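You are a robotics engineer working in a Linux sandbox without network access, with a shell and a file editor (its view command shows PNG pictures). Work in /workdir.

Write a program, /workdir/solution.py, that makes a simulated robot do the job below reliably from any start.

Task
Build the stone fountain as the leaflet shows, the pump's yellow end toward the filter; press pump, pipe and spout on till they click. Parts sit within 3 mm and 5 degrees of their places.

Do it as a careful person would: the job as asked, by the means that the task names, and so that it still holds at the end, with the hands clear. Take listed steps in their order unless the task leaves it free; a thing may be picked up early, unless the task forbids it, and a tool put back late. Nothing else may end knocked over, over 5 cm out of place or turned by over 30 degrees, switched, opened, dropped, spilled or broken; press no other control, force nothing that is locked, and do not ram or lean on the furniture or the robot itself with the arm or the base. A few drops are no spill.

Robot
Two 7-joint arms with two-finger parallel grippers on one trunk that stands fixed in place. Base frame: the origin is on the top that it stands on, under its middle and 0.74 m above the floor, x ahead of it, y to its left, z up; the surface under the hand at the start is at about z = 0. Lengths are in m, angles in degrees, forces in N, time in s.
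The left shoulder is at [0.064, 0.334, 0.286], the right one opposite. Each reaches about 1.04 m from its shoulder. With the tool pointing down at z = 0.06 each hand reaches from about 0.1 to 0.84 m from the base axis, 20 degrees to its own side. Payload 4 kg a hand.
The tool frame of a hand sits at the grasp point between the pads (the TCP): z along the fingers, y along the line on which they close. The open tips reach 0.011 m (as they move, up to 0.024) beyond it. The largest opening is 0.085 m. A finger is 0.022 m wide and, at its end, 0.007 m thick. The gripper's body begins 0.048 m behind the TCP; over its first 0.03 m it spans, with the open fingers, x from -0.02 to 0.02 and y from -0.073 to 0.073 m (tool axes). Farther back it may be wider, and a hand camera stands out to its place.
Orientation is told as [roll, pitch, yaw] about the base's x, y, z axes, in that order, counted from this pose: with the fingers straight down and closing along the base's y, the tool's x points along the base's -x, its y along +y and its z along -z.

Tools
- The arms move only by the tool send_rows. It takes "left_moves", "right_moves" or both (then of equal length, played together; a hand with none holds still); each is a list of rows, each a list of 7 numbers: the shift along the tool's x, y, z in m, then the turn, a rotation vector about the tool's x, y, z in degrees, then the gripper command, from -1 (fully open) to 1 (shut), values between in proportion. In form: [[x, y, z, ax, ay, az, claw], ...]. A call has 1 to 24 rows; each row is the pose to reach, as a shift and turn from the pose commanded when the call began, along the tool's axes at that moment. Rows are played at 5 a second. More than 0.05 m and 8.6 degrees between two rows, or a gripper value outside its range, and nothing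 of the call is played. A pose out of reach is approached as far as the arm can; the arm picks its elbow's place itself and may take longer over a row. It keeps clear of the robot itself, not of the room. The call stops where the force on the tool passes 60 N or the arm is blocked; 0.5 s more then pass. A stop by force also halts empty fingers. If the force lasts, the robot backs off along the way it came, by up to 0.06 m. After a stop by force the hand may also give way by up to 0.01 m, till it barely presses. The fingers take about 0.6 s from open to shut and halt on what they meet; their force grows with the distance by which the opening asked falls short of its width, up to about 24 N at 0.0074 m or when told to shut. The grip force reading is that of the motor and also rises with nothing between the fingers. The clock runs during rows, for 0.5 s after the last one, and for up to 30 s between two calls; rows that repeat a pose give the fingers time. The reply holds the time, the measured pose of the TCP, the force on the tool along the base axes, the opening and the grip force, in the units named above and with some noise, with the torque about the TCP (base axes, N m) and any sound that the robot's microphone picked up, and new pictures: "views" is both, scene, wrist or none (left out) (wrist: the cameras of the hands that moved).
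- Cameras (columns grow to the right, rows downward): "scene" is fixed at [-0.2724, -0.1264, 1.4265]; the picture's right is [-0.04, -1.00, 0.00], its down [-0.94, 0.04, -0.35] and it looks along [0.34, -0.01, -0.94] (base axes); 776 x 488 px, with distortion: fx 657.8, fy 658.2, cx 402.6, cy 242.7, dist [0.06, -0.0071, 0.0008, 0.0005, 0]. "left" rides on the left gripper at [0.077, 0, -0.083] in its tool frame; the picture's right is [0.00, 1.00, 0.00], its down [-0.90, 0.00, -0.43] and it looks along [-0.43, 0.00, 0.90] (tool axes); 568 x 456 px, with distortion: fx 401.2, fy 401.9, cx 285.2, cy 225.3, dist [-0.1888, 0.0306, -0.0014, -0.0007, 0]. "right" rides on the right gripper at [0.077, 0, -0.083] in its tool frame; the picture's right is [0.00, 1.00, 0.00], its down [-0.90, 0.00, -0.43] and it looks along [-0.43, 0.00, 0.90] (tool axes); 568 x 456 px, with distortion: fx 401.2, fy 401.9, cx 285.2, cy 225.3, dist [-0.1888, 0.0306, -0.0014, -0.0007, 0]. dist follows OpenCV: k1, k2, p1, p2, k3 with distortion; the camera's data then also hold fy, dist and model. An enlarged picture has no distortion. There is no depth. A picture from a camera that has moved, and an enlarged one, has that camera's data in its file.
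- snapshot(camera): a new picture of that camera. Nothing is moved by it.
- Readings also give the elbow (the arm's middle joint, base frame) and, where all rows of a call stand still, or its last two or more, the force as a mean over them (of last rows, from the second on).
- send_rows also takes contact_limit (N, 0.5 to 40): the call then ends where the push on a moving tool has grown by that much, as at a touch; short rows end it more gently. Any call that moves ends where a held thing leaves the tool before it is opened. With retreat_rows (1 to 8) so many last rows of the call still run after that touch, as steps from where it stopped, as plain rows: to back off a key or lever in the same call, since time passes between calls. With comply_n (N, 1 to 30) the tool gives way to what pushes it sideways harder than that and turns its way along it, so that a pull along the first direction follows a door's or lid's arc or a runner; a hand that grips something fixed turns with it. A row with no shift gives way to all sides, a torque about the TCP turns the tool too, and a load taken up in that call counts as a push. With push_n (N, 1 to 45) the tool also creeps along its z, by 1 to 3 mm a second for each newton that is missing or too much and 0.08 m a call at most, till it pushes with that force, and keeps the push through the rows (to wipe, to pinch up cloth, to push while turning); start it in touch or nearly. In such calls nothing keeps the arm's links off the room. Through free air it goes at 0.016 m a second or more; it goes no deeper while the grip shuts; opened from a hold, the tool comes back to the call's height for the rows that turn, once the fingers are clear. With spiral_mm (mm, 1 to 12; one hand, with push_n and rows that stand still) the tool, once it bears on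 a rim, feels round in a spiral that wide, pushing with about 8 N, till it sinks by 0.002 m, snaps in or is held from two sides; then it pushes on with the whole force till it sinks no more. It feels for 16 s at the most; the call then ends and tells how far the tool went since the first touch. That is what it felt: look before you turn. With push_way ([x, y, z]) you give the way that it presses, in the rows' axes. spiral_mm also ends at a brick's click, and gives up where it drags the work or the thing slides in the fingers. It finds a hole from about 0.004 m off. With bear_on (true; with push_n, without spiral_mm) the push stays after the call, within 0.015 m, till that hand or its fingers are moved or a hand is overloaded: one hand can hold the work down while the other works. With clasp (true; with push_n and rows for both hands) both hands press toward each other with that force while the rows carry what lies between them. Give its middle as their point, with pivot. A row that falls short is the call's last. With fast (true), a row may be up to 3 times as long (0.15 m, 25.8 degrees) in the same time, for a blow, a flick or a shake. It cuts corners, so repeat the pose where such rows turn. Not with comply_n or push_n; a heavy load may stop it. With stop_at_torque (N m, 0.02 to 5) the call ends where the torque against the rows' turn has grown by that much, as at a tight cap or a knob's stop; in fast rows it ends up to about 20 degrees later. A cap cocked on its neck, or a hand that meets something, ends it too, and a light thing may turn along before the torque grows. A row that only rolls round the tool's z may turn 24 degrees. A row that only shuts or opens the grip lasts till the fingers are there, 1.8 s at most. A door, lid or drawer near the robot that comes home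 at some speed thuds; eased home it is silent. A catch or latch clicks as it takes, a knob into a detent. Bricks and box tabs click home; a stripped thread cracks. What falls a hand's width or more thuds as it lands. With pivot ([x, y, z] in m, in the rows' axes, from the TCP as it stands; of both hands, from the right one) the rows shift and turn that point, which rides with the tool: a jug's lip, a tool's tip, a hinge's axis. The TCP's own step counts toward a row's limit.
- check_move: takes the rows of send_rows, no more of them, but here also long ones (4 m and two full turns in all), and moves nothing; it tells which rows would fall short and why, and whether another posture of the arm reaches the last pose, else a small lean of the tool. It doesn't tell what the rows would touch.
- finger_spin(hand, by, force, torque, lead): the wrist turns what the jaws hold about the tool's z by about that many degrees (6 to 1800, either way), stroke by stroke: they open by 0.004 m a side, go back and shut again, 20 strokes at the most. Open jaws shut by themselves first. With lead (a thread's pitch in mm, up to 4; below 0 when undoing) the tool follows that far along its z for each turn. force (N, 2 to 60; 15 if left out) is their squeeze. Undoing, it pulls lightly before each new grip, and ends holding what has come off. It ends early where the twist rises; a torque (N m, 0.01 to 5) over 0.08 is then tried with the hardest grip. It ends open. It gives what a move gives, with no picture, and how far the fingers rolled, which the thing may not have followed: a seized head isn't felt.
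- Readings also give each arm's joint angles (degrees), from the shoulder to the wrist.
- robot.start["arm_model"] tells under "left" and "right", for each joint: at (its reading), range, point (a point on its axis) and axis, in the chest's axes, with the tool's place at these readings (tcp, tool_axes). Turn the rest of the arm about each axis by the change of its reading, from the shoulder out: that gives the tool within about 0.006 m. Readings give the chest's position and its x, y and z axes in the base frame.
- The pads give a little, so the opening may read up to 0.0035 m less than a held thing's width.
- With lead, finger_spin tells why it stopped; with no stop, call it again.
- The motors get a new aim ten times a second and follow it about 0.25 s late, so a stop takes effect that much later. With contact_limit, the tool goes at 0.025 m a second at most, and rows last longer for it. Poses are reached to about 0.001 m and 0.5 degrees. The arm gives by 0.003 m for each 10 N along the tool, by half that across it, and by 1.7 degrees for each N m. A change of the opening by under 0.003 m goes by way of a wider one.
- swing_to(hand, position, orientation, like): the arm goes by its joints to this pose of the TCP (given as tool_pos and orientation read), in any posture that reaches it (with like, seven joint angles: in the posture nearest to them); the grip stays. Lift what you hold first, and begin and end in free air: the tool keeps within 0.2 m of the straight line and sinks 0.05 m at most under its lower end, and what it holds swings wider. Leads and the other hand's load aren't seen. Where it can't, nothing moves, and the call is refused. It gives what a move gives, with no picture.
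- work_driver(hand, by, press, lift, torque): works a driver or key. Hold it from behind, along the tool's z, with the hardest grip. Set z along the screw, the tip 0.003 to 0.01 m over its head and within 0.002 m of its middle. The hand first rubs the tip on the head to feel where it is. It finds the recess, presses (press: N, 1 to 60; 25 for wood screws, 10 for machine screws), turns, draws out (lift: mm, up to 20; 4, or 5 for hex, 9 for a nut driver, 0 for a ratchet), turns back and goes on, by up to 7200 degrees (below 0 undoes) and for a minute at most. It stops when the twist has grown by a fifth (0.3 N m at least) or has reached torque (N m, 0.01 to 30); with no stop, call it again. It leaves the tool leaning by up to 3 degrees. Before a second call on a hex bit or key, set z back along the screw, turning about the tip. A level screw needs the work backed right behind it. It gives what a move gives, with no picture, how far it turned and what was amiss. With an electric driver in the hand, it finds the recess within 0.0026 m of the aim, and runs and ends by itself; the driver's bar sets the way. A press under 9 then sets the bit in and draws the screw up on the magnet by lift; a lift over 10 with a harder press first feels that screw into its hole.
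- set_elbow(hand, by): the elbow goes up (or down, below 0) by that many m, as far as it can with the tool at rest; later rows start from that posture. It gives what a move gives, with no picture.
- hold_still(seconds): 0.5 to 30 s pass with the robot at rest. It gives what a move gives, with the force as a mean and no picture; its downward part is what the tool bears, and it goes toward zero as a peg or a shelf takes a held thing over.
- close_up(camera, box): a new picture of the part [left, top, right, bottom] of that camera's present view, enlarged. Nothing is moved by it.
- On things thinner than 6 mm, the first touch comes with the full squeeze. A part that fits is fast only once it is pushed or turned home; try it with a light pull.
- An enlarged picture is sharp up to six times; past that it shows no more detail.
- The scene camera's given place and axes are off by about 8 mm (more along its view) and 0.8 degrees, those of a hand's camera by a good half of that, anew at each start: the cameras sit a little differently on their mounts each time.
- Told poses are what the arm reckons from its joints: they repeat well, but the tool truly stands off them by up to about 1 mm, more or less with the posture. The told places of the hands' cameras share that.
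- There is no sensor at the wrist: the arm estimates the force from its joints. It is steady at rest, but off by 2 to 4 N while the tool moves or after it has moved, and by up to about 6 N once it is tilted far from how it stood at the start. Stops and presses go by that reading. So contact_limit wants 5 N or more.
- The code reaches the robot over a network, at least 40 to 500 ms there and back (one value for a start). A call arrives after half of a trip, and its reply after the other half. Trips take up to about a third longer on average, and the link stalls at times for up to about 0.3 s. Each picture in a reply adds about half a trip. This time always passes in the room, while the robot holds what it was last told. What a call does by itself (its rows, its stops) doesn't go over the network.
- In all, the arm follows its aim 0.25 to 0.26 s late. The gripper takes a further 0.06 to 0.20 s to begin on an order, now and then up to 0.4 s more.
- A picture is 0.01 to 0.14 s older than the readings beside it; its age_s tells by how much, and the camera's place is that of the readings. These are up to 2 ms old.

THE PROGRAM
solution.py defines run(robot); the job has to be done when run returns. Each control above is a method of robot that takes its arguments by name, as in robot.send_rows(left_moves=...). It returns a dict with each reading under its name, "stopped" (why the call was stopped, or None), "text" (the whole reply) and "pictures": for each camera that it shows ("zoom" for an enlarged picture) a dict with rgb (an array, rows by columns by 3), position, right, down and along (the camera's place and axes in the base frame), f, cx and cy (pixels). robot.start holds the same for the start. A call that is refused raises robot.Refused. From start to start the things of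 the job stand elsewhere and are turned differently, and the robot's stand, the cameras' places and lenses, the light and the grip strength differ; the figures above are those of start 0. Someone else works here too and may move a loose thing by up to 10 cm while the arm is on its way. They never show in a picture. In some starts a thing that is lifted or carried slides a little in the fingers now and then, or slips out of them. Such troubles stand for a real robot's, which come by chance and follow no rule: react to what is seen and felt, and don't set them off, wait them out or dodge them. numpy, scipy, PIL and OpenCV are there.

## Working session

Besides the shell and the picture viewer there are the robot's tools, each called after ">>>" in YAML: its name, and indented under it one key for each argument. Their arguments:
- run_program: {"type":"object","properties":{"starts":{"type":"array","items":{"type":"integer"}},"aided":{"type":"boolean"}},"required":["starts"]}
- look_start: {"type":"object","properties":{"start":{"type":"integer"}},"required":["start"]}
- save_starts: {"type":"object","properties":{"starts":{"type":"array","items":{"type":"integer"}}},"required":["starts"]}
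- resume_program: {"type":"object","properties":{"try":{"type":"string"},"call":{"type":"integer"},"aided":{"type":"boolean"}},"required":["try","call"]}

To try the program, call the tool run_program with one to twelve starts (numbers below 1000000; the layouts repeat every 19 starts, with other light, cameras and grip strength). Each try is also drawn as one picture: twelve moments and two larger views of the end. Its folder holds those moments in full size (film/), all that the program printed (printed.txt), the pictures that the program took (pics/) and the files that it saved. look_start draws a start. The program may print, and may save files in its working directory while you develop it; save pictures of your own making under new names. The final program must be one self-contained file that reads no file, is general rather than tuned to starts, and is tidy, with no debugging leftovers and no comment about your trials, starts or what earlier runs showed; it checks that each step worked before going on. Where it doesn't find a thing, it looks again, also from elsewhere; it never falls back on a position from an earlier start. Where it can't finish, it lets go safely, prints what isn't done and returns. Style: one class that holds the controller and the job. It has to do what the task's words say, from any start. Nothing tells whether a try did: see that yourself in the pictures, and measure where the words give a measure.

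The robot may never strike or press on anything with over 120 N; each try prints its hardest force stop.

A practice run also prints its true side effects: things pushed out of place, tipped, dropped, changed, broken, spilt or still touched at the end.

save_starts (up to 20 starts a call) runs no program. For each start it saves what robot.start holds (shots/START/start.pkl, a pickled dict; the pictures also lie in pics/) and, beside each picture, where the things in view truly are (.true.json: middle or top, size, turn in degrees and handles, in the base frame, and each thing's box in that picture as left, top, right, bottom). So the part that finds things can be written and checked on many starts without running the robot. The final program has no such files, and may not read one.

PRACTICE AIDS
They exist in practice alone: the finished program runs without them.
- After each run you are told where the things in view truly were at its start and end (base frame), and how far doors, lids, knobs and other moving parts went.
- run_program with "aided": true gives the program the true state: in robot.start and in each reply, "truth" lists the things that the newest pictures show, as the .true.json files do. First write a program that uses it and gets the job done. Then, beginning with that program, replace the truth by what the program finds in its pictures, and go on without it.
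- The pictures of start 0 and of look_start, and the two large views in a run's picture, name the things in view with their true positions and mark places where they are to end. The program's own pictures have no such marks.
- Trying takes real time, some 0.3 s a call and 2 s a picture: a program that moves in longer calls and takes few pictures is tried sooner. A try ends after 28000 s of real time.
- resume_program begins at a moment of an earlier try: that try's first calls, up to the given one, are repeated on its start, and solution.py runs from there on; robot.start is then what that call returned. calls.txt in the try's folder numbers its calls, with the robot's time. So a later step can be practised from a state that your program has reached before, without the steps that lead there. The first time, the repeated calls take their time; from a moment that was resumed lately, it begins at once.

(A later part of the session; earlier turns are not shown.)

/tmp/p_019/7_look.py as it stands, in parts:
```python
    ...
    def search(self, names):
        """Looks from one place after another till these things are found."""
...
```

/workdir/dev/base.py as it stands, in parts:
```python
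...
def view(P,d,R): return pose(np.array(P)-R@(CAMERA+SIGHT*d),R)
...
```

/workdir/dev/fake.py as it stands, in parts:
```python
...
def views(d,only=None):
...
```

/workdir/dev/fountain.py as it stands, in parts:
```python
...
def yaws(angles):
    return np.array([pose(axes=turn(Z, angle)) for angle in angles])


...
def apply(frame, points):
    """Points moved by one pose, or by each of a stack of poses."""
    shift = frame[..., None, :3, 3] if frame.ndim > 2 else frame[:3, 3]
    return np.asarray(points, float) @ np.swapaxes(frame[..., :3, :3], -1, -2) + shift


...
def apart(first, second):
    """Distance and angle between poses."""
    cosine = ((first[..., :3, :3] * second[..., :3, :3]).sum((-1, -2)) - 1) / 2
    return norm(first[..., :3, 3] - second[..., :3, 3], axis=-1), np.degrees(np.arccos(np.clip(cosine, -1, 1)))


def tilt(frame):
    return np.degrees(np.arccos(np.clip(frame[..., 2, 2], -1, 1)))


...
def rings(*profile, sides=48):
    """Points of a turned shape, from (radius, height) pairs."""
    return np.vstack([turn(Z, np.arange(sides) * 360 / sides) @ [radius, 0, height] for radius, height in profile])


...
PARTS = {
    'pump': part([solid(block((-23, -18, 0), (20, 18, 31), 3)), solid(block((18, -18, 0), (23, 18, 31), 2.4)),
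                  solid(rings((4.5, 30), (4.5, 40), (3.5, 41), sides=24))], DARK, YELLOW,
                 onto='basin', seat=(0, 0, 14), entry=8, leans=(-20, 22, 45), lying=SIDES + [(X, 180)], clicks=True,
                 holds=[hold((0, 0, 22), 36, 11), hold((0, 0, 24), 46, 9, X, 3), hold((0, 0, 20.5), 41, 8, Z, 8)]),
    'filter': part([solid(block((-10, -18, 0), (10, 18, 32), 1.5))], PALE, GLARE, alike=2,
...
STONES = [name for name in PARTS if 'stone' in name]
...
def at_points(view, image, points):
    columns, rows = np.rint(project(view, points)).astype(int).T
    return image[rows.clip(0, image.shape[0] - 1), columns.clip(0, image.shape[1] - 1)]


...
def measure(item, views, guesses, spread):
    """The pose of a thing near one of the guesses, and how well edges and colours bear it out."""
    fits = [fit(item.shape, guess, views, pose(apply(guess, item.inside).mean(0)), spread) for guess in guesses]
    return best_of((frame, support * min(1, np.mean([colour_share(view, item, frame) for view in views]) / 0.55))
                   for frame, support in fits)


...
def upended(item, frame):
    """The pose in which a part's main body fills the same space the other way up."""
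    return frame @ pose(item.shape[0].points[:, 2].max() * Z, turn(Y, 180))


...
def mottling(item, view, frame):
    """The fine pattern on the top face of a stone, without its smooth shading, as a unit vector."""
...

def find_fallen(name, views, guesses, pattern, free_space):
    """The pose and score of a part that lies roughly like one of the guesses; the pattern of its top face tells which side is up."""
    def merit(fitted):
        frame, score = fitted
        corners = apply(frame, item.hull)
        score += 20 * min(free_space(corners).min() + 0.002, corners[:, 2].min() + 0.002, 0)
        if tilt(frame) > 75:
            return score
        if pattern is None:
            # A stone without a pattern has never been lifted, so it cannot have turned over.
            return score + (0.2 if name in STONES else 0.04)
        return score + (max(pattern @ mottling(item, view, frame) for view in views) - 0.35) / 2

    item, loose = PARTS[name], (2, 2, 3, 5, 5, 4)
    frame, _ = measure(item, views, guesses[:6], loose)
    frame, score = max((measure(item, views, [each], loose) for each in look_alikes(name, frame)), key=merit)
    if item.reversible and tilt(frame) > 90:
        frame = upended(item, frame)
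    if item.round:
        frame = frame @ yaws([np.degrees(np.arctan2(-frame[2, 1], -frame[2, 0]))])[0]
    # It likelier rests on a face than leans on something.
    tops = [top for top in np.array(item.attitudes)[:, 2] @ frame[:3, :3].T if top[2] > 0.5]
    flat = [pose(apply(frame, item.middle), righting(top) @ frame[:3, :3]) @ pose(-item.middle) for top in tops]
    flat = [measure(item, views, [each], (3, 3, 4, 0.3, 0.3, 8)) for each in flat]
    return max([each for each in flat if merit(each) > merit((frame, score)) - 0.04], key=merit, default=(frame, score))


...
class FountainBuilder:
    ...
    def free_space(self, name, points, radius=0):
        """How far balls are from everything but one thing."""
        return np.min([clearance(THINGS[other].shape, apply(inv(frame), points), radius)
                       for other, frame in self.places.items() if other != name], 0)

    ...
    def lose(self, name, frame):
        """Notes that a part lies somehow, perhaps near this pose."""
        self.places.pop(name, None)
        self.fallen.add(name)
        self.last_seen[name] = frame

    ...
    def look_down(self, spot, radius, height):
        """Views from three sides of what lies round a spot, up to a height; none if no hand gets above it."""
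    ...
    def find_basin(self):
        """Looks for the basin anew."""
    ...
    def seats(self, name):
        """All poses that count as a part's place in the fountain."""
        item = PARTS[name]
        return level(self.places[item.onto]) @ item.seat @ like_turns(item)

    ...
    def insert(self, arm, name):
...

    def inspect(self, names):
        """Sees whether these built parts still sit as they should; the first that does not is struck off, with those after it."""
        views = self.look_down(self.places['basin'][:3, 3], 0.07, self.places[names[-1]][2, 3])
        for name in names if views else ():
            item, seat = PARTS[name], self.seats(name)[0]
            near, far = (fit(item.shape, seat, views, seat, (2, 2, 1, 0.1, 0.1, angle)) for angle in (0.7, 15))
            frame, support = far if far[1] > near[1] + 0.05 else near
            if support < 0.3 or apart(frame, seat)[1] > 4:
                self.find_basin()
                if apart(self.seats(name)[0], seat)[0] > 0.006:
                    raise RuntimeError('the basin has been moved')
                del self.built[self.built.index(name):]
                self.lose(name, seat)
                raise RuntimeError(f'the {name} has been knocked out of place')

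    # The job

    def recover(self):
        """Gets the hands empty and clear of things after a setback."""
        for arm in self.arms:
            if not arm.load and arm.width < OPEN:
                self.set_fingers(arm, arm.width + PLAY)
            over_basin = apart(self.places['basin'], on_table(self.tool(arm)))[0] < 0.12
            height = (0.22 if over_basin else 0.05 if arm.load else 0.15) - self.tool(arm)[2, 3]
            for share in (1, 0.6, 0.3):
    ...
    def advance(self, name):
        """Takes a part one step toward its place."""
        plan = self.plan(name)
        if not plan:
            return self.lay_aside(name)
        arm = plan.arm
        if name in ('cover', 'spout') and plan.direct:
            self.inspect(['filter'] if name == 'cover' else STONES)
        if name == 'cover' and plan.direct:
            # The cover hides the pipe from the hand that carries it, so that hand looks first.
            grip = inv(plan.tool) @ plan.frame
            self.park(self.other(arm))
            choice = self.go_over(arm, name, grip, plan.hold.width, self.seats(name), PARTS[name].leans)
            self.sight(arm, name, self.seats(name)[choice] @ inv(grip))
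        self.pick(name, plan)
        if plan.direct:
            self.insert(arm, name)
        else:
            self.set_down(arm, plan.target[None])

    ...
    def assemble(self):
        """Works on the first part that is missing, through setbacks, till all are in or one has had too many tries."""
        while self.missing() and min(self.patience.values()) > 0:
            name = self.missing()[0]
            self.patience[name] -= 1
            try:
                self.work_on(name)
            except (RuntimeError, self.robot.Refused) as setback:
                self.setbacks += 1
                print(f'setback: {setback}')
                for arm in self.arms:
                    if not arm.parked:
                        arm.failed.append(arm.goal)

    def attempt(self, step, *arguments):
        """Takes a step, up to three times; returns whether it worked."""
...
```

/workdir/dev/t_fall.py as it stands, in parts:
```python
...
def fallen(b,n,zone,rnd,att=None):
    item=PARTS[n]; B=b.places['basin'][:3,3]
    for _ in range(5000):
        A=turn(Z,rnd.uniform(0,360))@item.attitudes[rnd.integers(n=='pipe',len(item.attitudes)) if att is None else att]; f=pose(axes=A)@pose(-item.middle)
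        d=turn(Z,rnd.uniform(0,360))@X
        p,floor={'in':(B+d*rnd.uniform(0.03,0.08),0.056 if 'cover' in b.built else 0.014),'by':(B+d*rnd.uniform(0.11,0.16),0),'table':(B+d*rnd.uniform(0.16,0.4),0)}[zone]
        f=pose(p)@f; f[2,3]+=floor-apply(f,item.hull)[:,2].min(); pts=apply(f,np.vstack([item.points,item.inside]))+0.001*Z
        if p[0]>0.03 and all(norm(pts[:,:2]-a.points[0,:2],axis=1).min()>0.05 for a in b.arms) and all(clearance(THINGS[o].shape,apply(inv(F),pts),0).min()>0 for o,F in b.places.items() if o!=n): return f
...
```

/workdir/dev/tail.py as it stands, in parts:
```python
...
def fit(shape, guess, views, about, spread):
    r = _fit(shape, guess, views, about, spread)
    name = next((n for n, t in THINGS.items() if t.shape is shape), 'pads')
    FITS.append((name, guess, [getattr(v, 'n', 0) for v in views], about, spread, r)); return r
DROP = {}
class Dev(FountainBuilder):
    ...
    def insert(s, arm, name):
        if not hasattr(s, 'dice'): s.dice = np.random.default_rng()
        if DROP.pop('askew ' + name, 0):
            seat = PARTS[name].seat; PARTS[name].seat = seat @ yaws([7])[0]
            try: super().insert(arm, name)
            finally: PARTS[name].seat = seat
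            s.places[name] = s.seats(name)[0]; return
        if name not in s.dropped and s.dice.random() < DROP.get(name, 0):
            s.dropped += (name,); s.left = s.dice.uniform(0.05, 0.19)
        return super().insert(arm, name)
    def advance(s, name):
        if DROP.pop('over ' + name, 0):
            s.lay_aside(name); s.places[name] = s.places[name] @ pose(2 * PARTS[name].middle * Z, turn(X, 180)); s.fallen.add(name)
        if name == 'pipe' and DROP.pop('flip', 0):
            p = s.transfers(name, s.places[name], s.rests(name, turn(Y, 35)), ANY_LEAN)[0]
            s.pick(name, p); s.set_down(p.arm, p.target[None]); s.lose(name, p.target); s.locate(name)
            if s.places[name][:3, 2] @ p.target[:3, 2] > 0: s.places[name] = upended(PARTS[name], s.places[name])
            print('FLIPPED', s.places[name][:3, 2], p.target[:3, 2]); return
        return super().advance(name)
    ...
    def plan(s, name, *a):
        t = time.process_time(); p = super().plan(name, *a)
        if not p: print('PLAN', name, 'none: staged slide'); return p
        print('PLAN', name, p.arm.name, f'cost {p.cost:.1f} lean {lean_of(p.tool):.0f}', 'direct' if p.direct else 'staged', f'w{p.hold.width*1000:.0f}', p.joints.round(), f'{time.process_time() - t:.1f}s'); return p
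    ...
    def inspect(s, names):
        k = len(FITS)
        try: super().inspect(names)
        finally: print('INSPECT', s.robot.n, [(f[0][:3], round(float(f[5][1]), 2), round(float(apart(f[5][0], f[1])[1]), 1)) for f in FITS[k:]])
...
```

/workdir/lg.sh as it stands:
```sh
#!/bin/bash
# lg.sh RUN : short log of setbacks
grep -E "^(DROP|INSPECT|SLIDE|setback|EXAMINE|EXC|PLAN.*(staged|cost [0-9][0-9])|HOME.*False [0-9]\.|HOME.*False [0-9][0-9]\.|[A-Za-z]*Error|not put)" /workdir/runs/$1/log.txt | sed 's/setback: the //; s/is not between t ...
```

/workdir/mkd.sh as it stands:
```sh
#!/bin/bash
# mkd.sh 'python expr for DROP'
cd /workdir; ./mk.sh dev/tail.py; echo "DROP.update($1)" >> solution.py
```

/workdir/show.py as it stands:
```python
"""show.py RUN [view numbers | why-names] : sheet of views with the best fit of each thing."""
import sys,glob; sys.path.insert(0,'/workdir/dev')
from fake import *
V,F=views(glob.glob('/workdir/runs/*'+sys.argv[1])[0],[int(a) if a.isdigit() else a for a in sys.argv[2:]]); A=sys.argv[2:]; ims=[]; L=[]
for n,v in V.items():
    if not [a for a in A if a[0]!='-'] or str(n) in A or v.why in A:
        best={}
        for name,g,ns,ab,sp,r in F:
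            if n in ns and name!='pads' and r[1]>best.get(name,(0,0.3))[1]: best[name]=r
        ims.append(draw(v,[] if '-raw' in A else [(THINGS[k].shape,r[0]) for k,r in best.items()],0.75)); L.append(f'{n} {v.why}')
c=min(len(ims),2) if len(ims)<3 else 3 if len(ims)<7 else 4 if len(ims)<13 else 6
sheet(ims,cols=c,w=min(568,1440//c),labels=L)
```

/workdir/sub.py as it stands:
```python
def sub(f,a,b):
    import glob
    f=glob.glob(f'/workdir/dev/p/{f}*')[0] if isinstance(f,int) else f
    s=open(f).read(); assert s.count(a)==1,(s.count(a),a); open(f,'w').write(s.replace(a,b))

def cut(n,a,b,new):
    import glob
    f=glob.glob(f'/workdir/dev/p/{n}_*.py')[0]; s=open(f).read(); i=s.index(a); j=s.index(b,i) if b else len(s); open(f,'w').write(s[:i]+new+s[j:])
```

```bash
cd /workdir; ./lg.sh 040_start83 80| cut -c1-115 | sed -n 37,64p; python3 show.py 040_start82 39 41 519 521 -raw; cat > /tmp/p.py <<'E'
import sys; sys.path.insert(0,'/workdir/dev')
from fake import *
V,F=views('/workdir/runs/040_start82',[41,521])
for n in (41,521):
    fs=[f[5] for f in F if n in f[2] and f[0]=='pump'][6:]
    print(n,[(int(tilt(f)),round(float(s),2),round(float(apply(f,PARTS['pump'].hull)[:,2].min()),4)) for f,s in sorted(fs,key=lambda r:-r[1])[:8]])
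E
python3 /tmp/p.py
```

```text
EXAMINE 593 black stone [ 0.5  -0.01  0.  ] 0.00 err [18.06 53.39 97.38] yaw 51.5 tilt 180.0/0 foot 0.071
EXAMINE 600 black stone [0.38 0.06 0.  ] 0.35 err [ 23.79  61.16 -24.11] yaw 49.1 tilt 180.0/0 foot 0.071
EXAMINE 607 black stone [ 0.26 -0.01  0.  ] 0.37 err [-24.42  66.49 -24.09] yaw -90.8 tilt 157.6/0 foot 0.071
EXAMINE 615 black stone [ 0.26 -0.15  0.  ] 0.00 err [-63.83 -33.47 -24.39] yaw 6.7 tilt 143.8/0 foot 0.071
HOME black stone False 71.0mm 179.9deg err [-34.55  61.13 -14.46] yaw -82.4 tilt 179.9/0 foot 0.071
SLIDE/REMOVAL white stone left cost 3.6 lean 22 sink 0.007
HOME black stone False 58.4mm 179.9deg err [-25.06  51.79 -14.46] yaw -86.6 tilt 179.9/0 foot 0.071
SLIDE/REMOVAL green stone left cost 3.7 lean 15 sink 0.008
HOME black stone False 66.2mm 179.9deg err [-23.89  61.06 -14.46] yaw -91.5 tilt 179.9/0 foot 0.071
SLIDE/REMOVAL red stone right cost 3.1 lean 36 sink 0.008
HOME black stone False 58.4mm 179.9deg err [-22.62  52.99 -14.46] yaw -87.6 tilt 179.9/0 foot 0.071
PLAN black stone none: staged slide
SLIDE/REMOVAL black stone left cost 20.5 lean 50 sink 0.0021
fingers are not round the black stone
HOME black stone False 69.3mm 179.9deg err [-30.01  62.09 -14.46] yaw -91.7 tilt 179.9/0 foot 0.071
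PLAN black stone none: staged slide
SLIDE/REMOVAL black stone right cost 16.1 lean 22 sink 0.0021
fingers are not round the black stone
HOME black stone False 68.8mm 179.9deg err [-27.03  62.92 -14.46] yaw -90.4 tilt 179.9/0 foot 0.071
PLAN black stone none: staged slide
SLIDE/REMOVAL black stone right cost 17.3 lean 22 sink 0.0021
fingers are not round the black stone
HOME black stone False 69.1mm 179.9deg err [-29.98  61.87 -14.46] yaw -87.4 tilt 179.9/0 foot 0.071
PLAN black stone none: staged slide
SLIDE/REMOVAL black stone left cost 17.1 lean 36 sink 0.0021
fingers are not round the black stone
HOME black stone False 68.4mm 179.9deg err [-23.43  63.97 -14.46] yaw -95.7 tilt 179.9/0 foot 0.071
PLAN black stone none: staged slide
41 [(21, 0.83, 0.0146), (158, 0.83, 0.0137), (21, 0.83, 0.015), (158, 0.83, 0.0138), (118, 0.61, 0.0134), (117, 0.6, 0.0046), (60, 0.6, 0.006), (59, 0.59, 0.0065)]
521 [(178, 0.85, -0.0001), (1, 0.85, 0.0094), (178, 0.85, -0.0), (1, 0.85, 0.0096), (0, 0.85, 0.01), (75, 0.65, -0.006), (79, 0.64, 0.0051), (80, 0.63, 0.005)]
```

View /workdir/pics/a.png

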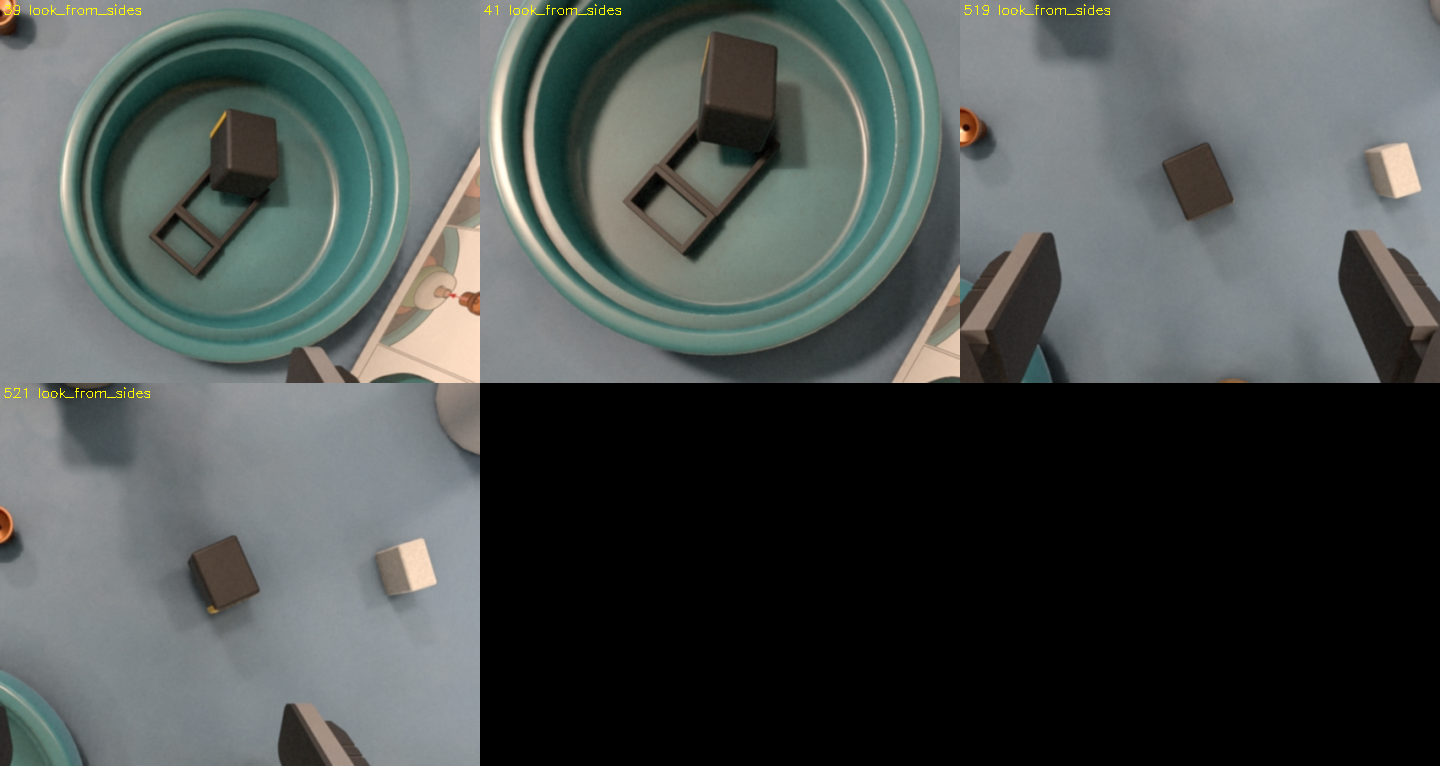

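```bash
cd /workdir; cat > /tmp/p.py <<'E'
import sys,re,glob; sys.path.insert(0,'/workdir/dev')
from fake import *
NOZ=rings((0,41),(2,41),(4,41),sides=8)/1000
def c(v,f): return np.ptp(at_points(v,v.tint[...,2],apply(f,NOZ)))
for g in sorted(glob.glob('/workdir/runs/0[34]*/log.txt')+glob.glob('/workdir/runs/02[89]*/log.txt')):
    d=g[:-8]
    for l in open(g):
        m=re.match(r'EXAMINE (\d+) pump \[.*?\] ([\d.]+) err.*tilt (\S+)/(\d+)',l)
        if m and float(m[2])>.55 and abs(int(m[4])-90)>20:
            n=int(m[1]); V,F=views(d,[n-4,n-2,n]); f=max([x[5] for x in F if n in x[2] and x[0]=='pump' and tilt(x[5][0])<75],key=lambda r:r[1])[0]
            print(d[-11:],n,m[4],np.array([c(v,f) for v in V.values()]))
o=[]
for d in sorted(glob.glob('/workdir/runs/03[89]*')):
    n=int(re.search(r'SURVEY (\d+) .*\] pump \[\S+ +\S+ *\] err',open(d+'/log.txt').read())[1]); V,F=views(d,[n]); f=max([x[5] for x in F if n in x[2] and x[0]=='pump'],key=lambda r:r[1])[0]; o.append(c(V[n],f))
print(np.array(o))
E
python3 /tmp/p.py
```

```text
029_start24 59 0 [0.82 0.56 1.39]
034_start27 35 0 [0.83 0.71 0.82]
036_start41 44 0 [1.08 0.64 0.35]
039_start64 39 0 [0.53 0.68 1.07]
040_start82 41 159 [0.09 0.15 0.15]
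040_start82 521 180 [0.09 0.08 0.08]
040_start82 565 180 [0.11 0.14 0.12]
040_start82 646 180 [0.05 0.06 0.03]Traceback (most recent call last):
  File "/tmp/p.py", line 14, in <module>
    n=int(re.search(r'SURVEY (\d+) .*\] pump \[\S+ +\S+ *\] err',open(d+'/log.txt').read())[1]); V,F=views(d,[n]); f=max([x[5] for x in F if n in x[2] and x[0]=='pump'],key=lambda r:r[1])[0]; o.append(c(V[n],f))
          ~~~~~~~~~~~~~~~~~~~~~~~~~~~~~~~~~~~~~~~~~~~~~~~~~~~~~~~~~~~~~~~~~~~~~~~~~~~~~~~~~^^^
TypeError: 'NoneType' object is not subscriptable
```

```bash
cd /workdir; python3 - <<'E'
import sys; sys.path.insert(0,'/workdir')
from sub import sub, cut
cut(5,"def find_fallen(","    item, loose = PARTS[name]",'''def top_evidence(name, views, frame, pattern):
    """How much the upper face of a part speaks for (above 0) or against its being the top: by a stone's pattern, by the pump's nozzle."""
    if pattern is not None:
        return (max(pattern @ mottling(PARTS[name], view, frame) for view in views) - 0.35) / 2
    if name == 'pump':
        mouth = apply(frame, rings((0, 41), (2, 41), (4, 41), sides=8) / 1000)
        if np.median([np.ptp(at_points(view, view.tint[..., 2], mouth)) for view in views]) < 0.3:
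            return -0.1
    # A stone without a pattern has never been lifted, so it cannot have turned over.
    return 0.2 if name in STONES else 0.04


def find_fallen(name, views, guesses, pattern, free_space):
    """The pose and score of a part that lies roughly like one of the guesses."""
    def merit(fitted):
        frame, score = fitted
        corners = apply(frame, item.hull)
        score += 20 * min(free_space(corners).min() + 0.002, corners[:, 2].min() + 0.002, 0)
        return score + top_evidence(name, views, frame, pattern) if tilt(frame) < 75 else score

''')
cut(8,"    def inspect(self, names):","    # The job",'''    def inspect(self, names):
        """Sees whether these built parts still sit as they should; the first that does not is struck off, with those after it."""
        views = self.look_down(self.places['basin'][:3, 3], 0.07, self.places[names[-1]][2, 3])
        for name in names if views else ():
            item, seat = PARTS[name], self.seats(name)[0]
            near, far = (fit(item.shape, seat, views, seat, (2, 2, 1, 0.1, 0.1, angle)) for angle in (0.7, 15))
            frame, support = far if far[1] > near[1] + 0.05 else near
            if support < 0.3 or apart(frame, seat)[1] > 4:
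                self.strike_off(name, views)
                raise RuntimeError(f'the {name} is not where it was put')

    def strike_off(self, name, views):
        """Counts a part and those after it as not built, unless the whole basin has been moved."""
        seat = self.seats(name)[0]
        self.find_basin()
        if apart(self.seats(name)[0], seat)[0] > 0.006:
            return
        del self.built[self.built.index(name):]
        if name in STONES:
            self.places[name], _ = measure(PARTS[name], views, seat @ yaws(range(0, 360, 20)), (2, 2, 1, 0.1, 0.1, 8))
        else:
            self.lose(name, seat)

''')
sub(8,'''        if name in ('cover', 'spout') and plan.direct:
            self.inspect(['filter'] if name == 'cover' else STONES)
''','''        beneath = ['filter'] if name == 'cover' else [each for each in STONES if each in self.built]
        if beneath and plan.direct and name in ('cover', 'spout', *self.fallen):
            self.inspect(beneath)
''')
sub(8,'''                print(f'setback: {setback}')
                for arm in self.arms:
''','''                print(f'setback: {setback}')
                if self.setbacks % 3 == 0 and name in self.places:
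                    # It may not lie as it seemed to.
                    self.lose(name, self.places[name])
                for arm in self.arms:
''')
s=open('dev/tail.py').read()
s=s.replace("        if name == 'pipe' and DROP.pop('flip', 0):","""        if name == 'pump' and DROP.pop('pump over', 0):
            s.places[name] = upended(PARTS[name], s.places[name]); s.fallen.add(name)
        if name == 'pipe' and DROP.pop('flip', 0):""")
s=s.replace("yaws([7])","yaws([DROP.get('angle', 7)])")
open('dev/tail.py','w').write(s)
E
./mkd.sh '{"askew black stone":1, "angle": 40, "calls": 1000}'; python3 dev/t_exam.py 040_start82 41 521 646; python3 dev/t_exam.py 039_start64 39;  python3 dev/t_exam.py 036_start41 44; ./lg.sh 040_start84 | cut -c1-110 | head -5;  grep -B4 "pump is not where" runs/040_start84/log.txt | cut -c1-150
```

```text
1816 dev/fountain.py
41 pump 0.83 (array([ 0.37, -0.08,  0.03]), 158) ([0.369, -0.08, 0.034], 159) 5s
521 pump 0.85 (array([0.21, 0.1 , 0.02]), 179) ([0.206, 0.104, 0.021], 180) 4s
646 pump 0.79 (array([0.21, 0.1 , 0.02]), 179) ([0.206, 0.104, 0.021], 180) 4s
39 pump 0.86 (array([0.26, 0.01, 0.02]), 0) ([0.264, 0.013, 0.021], 0) 4s
44 pump 0.88 (array([ 0.38, -0.14,  0.03]), 0) ([0.383, -0.142, 0.035], 0) 5s
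      2 pump is not where the hand went
DROP pipe [0.37 0.   0.21]
pipe fell
EXAMINE 115 pipe [ 0.36 -0.09  0.  ] 0.85 err [-0.01 -0.2   1.09] yaw -3.3 tilt 90.0/90 foot 0.013
HOME pipe False 73.7mm 90.1deg err [-0.01 -0.2   1.09] yaw -3.3 tilt 90.0/90 foot 0.013
  [18] t49 swing l [207.3   0.2 265.2] F[3.1, 0.5, 0.9] o85.2/0  dq 1 q [ 50  10 -20 105   6  64 -46]  
  [19] t53 swing l [ 156.  -174.5  177.1] F[3.3, 0.8, 0.5] o85.2/0  dq 1 q [ 58  39 -38  83  26  66 -93]  
  [20] t54 swing l [ 155.7 -174.9  103.3] F[2.4, 0.6, 0.2] o85.2/0  dq 2 q [ 60  45 -34  88  29  56 -96]  
SURVEY 21 lost [] new [] moved ['pump'] pump [0.12 0.19 0.8  0.8 ] err [ 9.62 -6.7  -0.5 ] yaw -0.1 tilt 0.0/0 foot 0.0
setback: the pump is not where the hand went
--
  [27] t72 swing r [ 227.7 -247.3  290.6] F[1.9, -0.9, 0.4] o85.2/0  dq 4 q [-20 -13   3 129 -27  79 130]  
  [28] t75 swing r [ 130.  -149.7  119.6] F[2.0, 0.7, -1.4] o85.2/0  dq 2 q [  2  34 -43 131  -4  48 135]  
  [29] t76 swing r [ 130.4 -149.7  104.1] F[1.3, 1.1, -0.3] o85.2/0  dq 1 q [  2  38 -44 132  -1  45 132]  
SURVEY 30 lost [] new [] moved ['pump'] pump [0.05 0.06 0.81 0.82] err [ 0.01  0.49 -0.5 ] yaw 0.3 tilt 0.0/0 foot 0.0
setback: the pump is not where the hand went
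```

>>> run_program:
  starts: [95,98]
  aided: true

```text
start 95: the program ran to its end; ended at 2340 s after 1002 calls; force stops 0; side effects: none; picture: runs/041_start95/film.png
truly, at the start (base frame, m): fountain basin middle [0.26, -0.185, 0.032], turned -91.0 degrees; filter block middle [0.104, -0.087, 0.016], turned 53.0 degrees; basin cover middle [0.294, 0.24, 0.01], turned -62.0 degrees; large black stone middle [0.246, -0.602, 0.012], turned 10.0 degrees; red stone middle [0.226, -0.359, 0.011], turned 25.0 degrees; green stone middle [0.02, -0.46, 0.01], turned -84.0 degrees; small white stone middle [0.344, -0.408, 0.009], turned -116.0 degrees; cordless pump middle [0.127, -0.014, 0.021], turned -163.0 degrees; copper pipe middle [0.268, -0.008, 0.071], turned 109.0 degrees; copper spout middle [0.356, -0.016, 0.012], turned 2.0 degrees; leaflet middle [0.498, -0.189, 0.133], turned -91.0 degrees; peg stand middle [0.268, -0.008, 0.015], turned 109.0 degrees
truly, at the end (base frame, m): fountain basin middle [0.26, -0.185, 0.032], turned -91.0 degrees; filter block middle [0.259, -0.227, 0.03], turned 89.0 degrees; basin cover middle [0.26, -0.186, 0.062], turned -31.0 degrees; large black stone middle [0.259, -0.187, 0.083], turned -12.0 degrees; red stone middle [0.476, 0.26, 0.011], turned 26.0 degrees; green stone middle [0.359, 0.078, 0.01], turned -76.0 degrees; small white stone middle [0.344, -0.408, 0.009], turned -116.0 degrees; copper pipe middle [0.26, -0.188, 0.106], turned 107.0 degrees; copper spout middle [0.356, -0.016, 0.012], turned 2.0 degrees; peg stand middle [0.269, -0.008, 0.015], turned 110.0 degrees; leaflet middle [0.498, -0.189, 0.133], turned -91.0 degrees
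built; 4; cpu 452; cover fell; green stone fell; black stone is not where it was put; black stone has gone from its place; black stone is not to be found; black stone is not to be found; if s.robot.n > DROP.get('calls', 1500): raise SystemError('too many calls'); SystemError: too many calls

start 98: the program ran to its end; ended at 864 s after 488 calls; force stops 0; side effects: none; picture: runs/041_start98/film.png
truly, at the start (base frame, m): fountain basin middle [0.347, -0.19, 0.032], turned -90.0 degrees; filter block middle [0.165, -0.124, 0.016], turned 6.0 degrees; basin cover middle [0.262, 0.192, 0.01], turned -108.0 degrees; large black stone middle [0.422, -0.532, 0.012], turned -51.0 degrees; red stone middle [0.295, -0.389, 0.011], turned -4.0 degrees; green stone middle [0.142, -0.471, 0.01], turned 55.0 degrees; small white stone middle [0.18, -0.252, 0.009], turned -126.0 degrees; cordless pump middle [0.523, 0.082, 0.021], turned 30.0 degrees; copper pipe middle [0.325, -0.007, 0.071], turned 96.0 degrees; copper spout middle [0.447, -0.034, 0.012], turned 98.0 degrees; leaflet middle [0.621, -0.24, 0.133], turned -90.0 degrees; peg stand middle [0.325, -0.007, 0.015], turned 96.0 degrees
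truly, at the end (base frame, m): fountain basin middle [0.347, -0.19, 0.032], turned -90.0 degrees; basin cover middle [0.347, -0.19, 0.062], turned -150.0 degrees; large black stone middle [0.347, -0.19, 0.083], turned -90.0 degrees; red stone middle [0.348, -0.189, 0.105], turned -65.0 degrees; green stone middle [0.347, -0.191, 0.125], turned -110.0 degrees; small white stone middle [0.347, -0.191, 0.144], turned -80.0 degrees; cordless pump middle [0.347, -0.19, 0.035], turned -90.0 degrees; copper pipe middle [0.347, -0.19, 0.105], turned 102.0 degrees; copper spout middle [0.347, -0.19, 0.167], turned 92.0 degrees
built; 9; cpu 129; black stone is not where it was put; the fountain is built
```

```bash
cd /workdir; awk '/not where it was put/{f=1} f' runs/041_start95/log.txt | grep -E "black|setback|stopped|SLIDE" | cut -c1-160 | head -24; grep -B9 -A1 -m1 "green stone is not between" runs/041_start95/log.txt | cut -c1-140
```

```text
setback: the black stone is not where it was put
HOME black stone False 1.0mm 40.3deg err [ 0.67  0.16 -0.82] yaw 0.2 tilt 0.0/0 foot 0.071
SLIDE/REMOVAL red stone right cost 5.2 lean 29 sink 0.008
HOME black stone False 1.0mm 40.3deg err [ 0.67  0.16 -0.82] yaw 0.2 tilt 0.0/0 foot 0.071
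PLAN black stone left cost 4.1 lean 36 direct w57 [ 41.  30. -52. 109.  75.  43. -88.] 0.3s
SURVEY 382 lost ['black stone'] new [] moved [] black stone [0.53 0.46] 
setback: the black stone has gone from its place
EXAMINE 390 black stone [ 0.26 -0.18  0.  ] 0.00 err [ 46.61  50.25 -27.27] yaw 12.0 tilt 172.0/0 foot 0.071
EXAMINE 418 black stone [ 0.27 -0.01  0.  ] 0.38 err [-18.91  67.84 -18.78] yaw -120.7 tilt 157.1/0 foot 0.071
EXAMINE 425 black stone [ 0.26 -0.32  0.  ] 0.42 err [ 42.06 -53.33 -22.37] yaw -91.4 tilt 157.9/0 foot 0.071
EXAMINE 432 black stone [ 0.38 -0.25  0.  ] 0.34 err [ 57.95 -36.97 -16.39] yaw -70.5 tilt 135.3/0 foot 0.071
EXAMINE 439 black stone [ 0.38 -0.11  0.  ] 0.11 err [ 5.02 94.77 71.26] yaw -121.9 tilt 179.9/0 foot 0.071
EXAMINE 449 black stone [ 0.14 -0.11  0.  ] 0.37 err [-227.91  148.81    6.33] yaw 88.7 tilt 107.9/0 foot 0.071
EXAMINE 457 black stone [ 0.14 -0.25  0.  ] 0.38 err [-69.62  11.14 -17.44] yaw -49.3 tilt 164.1/0 foot 0.071
setback: the black stone is not to be found
EXAMINE 465 black stone [ 0.26 -0.18  0.  ] 0.00 err [-24.51 -65.16 -22.91] yaw 29.8 tilt 179.9/0 foot 0.071
EXAMINE 489 black stone [ 0.27 -0.01  0.  ] 0.42 err [-17.59  69.28 -22.88] yaw -115.4 tilt 149.9/0 foot 0.071
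EXAMINE 496 black stone [ 0.26 -0.32  0.  ] 0.25 err [-53.29 -40.31  10.87] yaw -14.3 tilt 179.9/0 foot 0.071
EXAMINE 503 black stone [ 0.38 -0.25  0.  ] 0.00 err [60.23 24.12 46.54] yaw -4.1 tilt 179.9/0 foot 0.071
EXAMINE 510 black stone [ 0.38 -0.11  0.  ] 0.00 err [ 42.48  53.1  -31.38] yaw -177.4 tilt 180.0/0 foot 0.071
EXAMINE 517 black stone [ 0.14 -0.11  0.  ] 0.38 err [-226.17  150.14    5.04] yaw 95.7 tilt 108.7/0 foot 0.071
EXAMINE 524 black stone [ 0.14 -0.25  0.  ] 0.13 err [-168.66 -136.57   80.83] yaw -93.5 tilt 179.9/0 foot 0.071
setback: the black stone is not to be found
EXAMINE 533 black stone [ 0.26 -0.18  0.  ] 0.37 err [ 45.42  54.43 -23.59] yaw -169.5 tilt 179.9/0 foot 0.071
  [309] t610 send_ l [343.3 153.8  56.3] F[0.3, 0.6, 1.9] o61.2/0 {'contact_limit': 10}   
SURVEY 310 lost [] new [] moved [] green stone [0.8] err [-0.23  1.81  0.46] yaw 0.4 tilt 0.6/0 foot 0.0
  [311] t612 send_ l [343.3 153.6  26.1] F[0.0, 1.1, 2.7] o61.2/0 {'contact_limit': 10}   
SURVEY 312 lost [] new [] moved [] green stone [0.79] err [-0.19  2.03  0.46] yaw 0.1 tilt 0.6/0 foot 0.0
  [313] t614 send_ l [343.6 153.6  26.1] F[-0.1, 0.8, 2.8] o46.4/21    
  [314] t616 send_ l [343.5 153.7  55.8] F[-1.1, 0.2, -0.8] o46.4/20 {'contact_limit': 13}   
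LOAD 315 green stone [0.69 0.69 0.69 0.69 0.66] change [ 0.22  0.07 -0.37] [ 0.6  -0.18  0.01] err [0.05 1.95 0.8 ] yaw 0.2 tilt 0.4/0 foot 
  [316] t619 swing l [343.4 154.4 109.1] F[-0.9, 1.2, -0.3] o46.4/21  dq 1 q [ 28  19   2 130 -15  27  55]  
  [317] t622 swing l [320.7 -92.7 191.5] F[-3.1, -0.1, 2.3] o38.4/0  dq 16 q [53 28 -1 93 -8 54 49] stopped (left hand): the held thing left
setback: the green stone is not between the fingers
  [318] t623 send_ l [325.4 -88.4 189.3] F[-0.8, 0.2, 1.5] o52.4/0    
```

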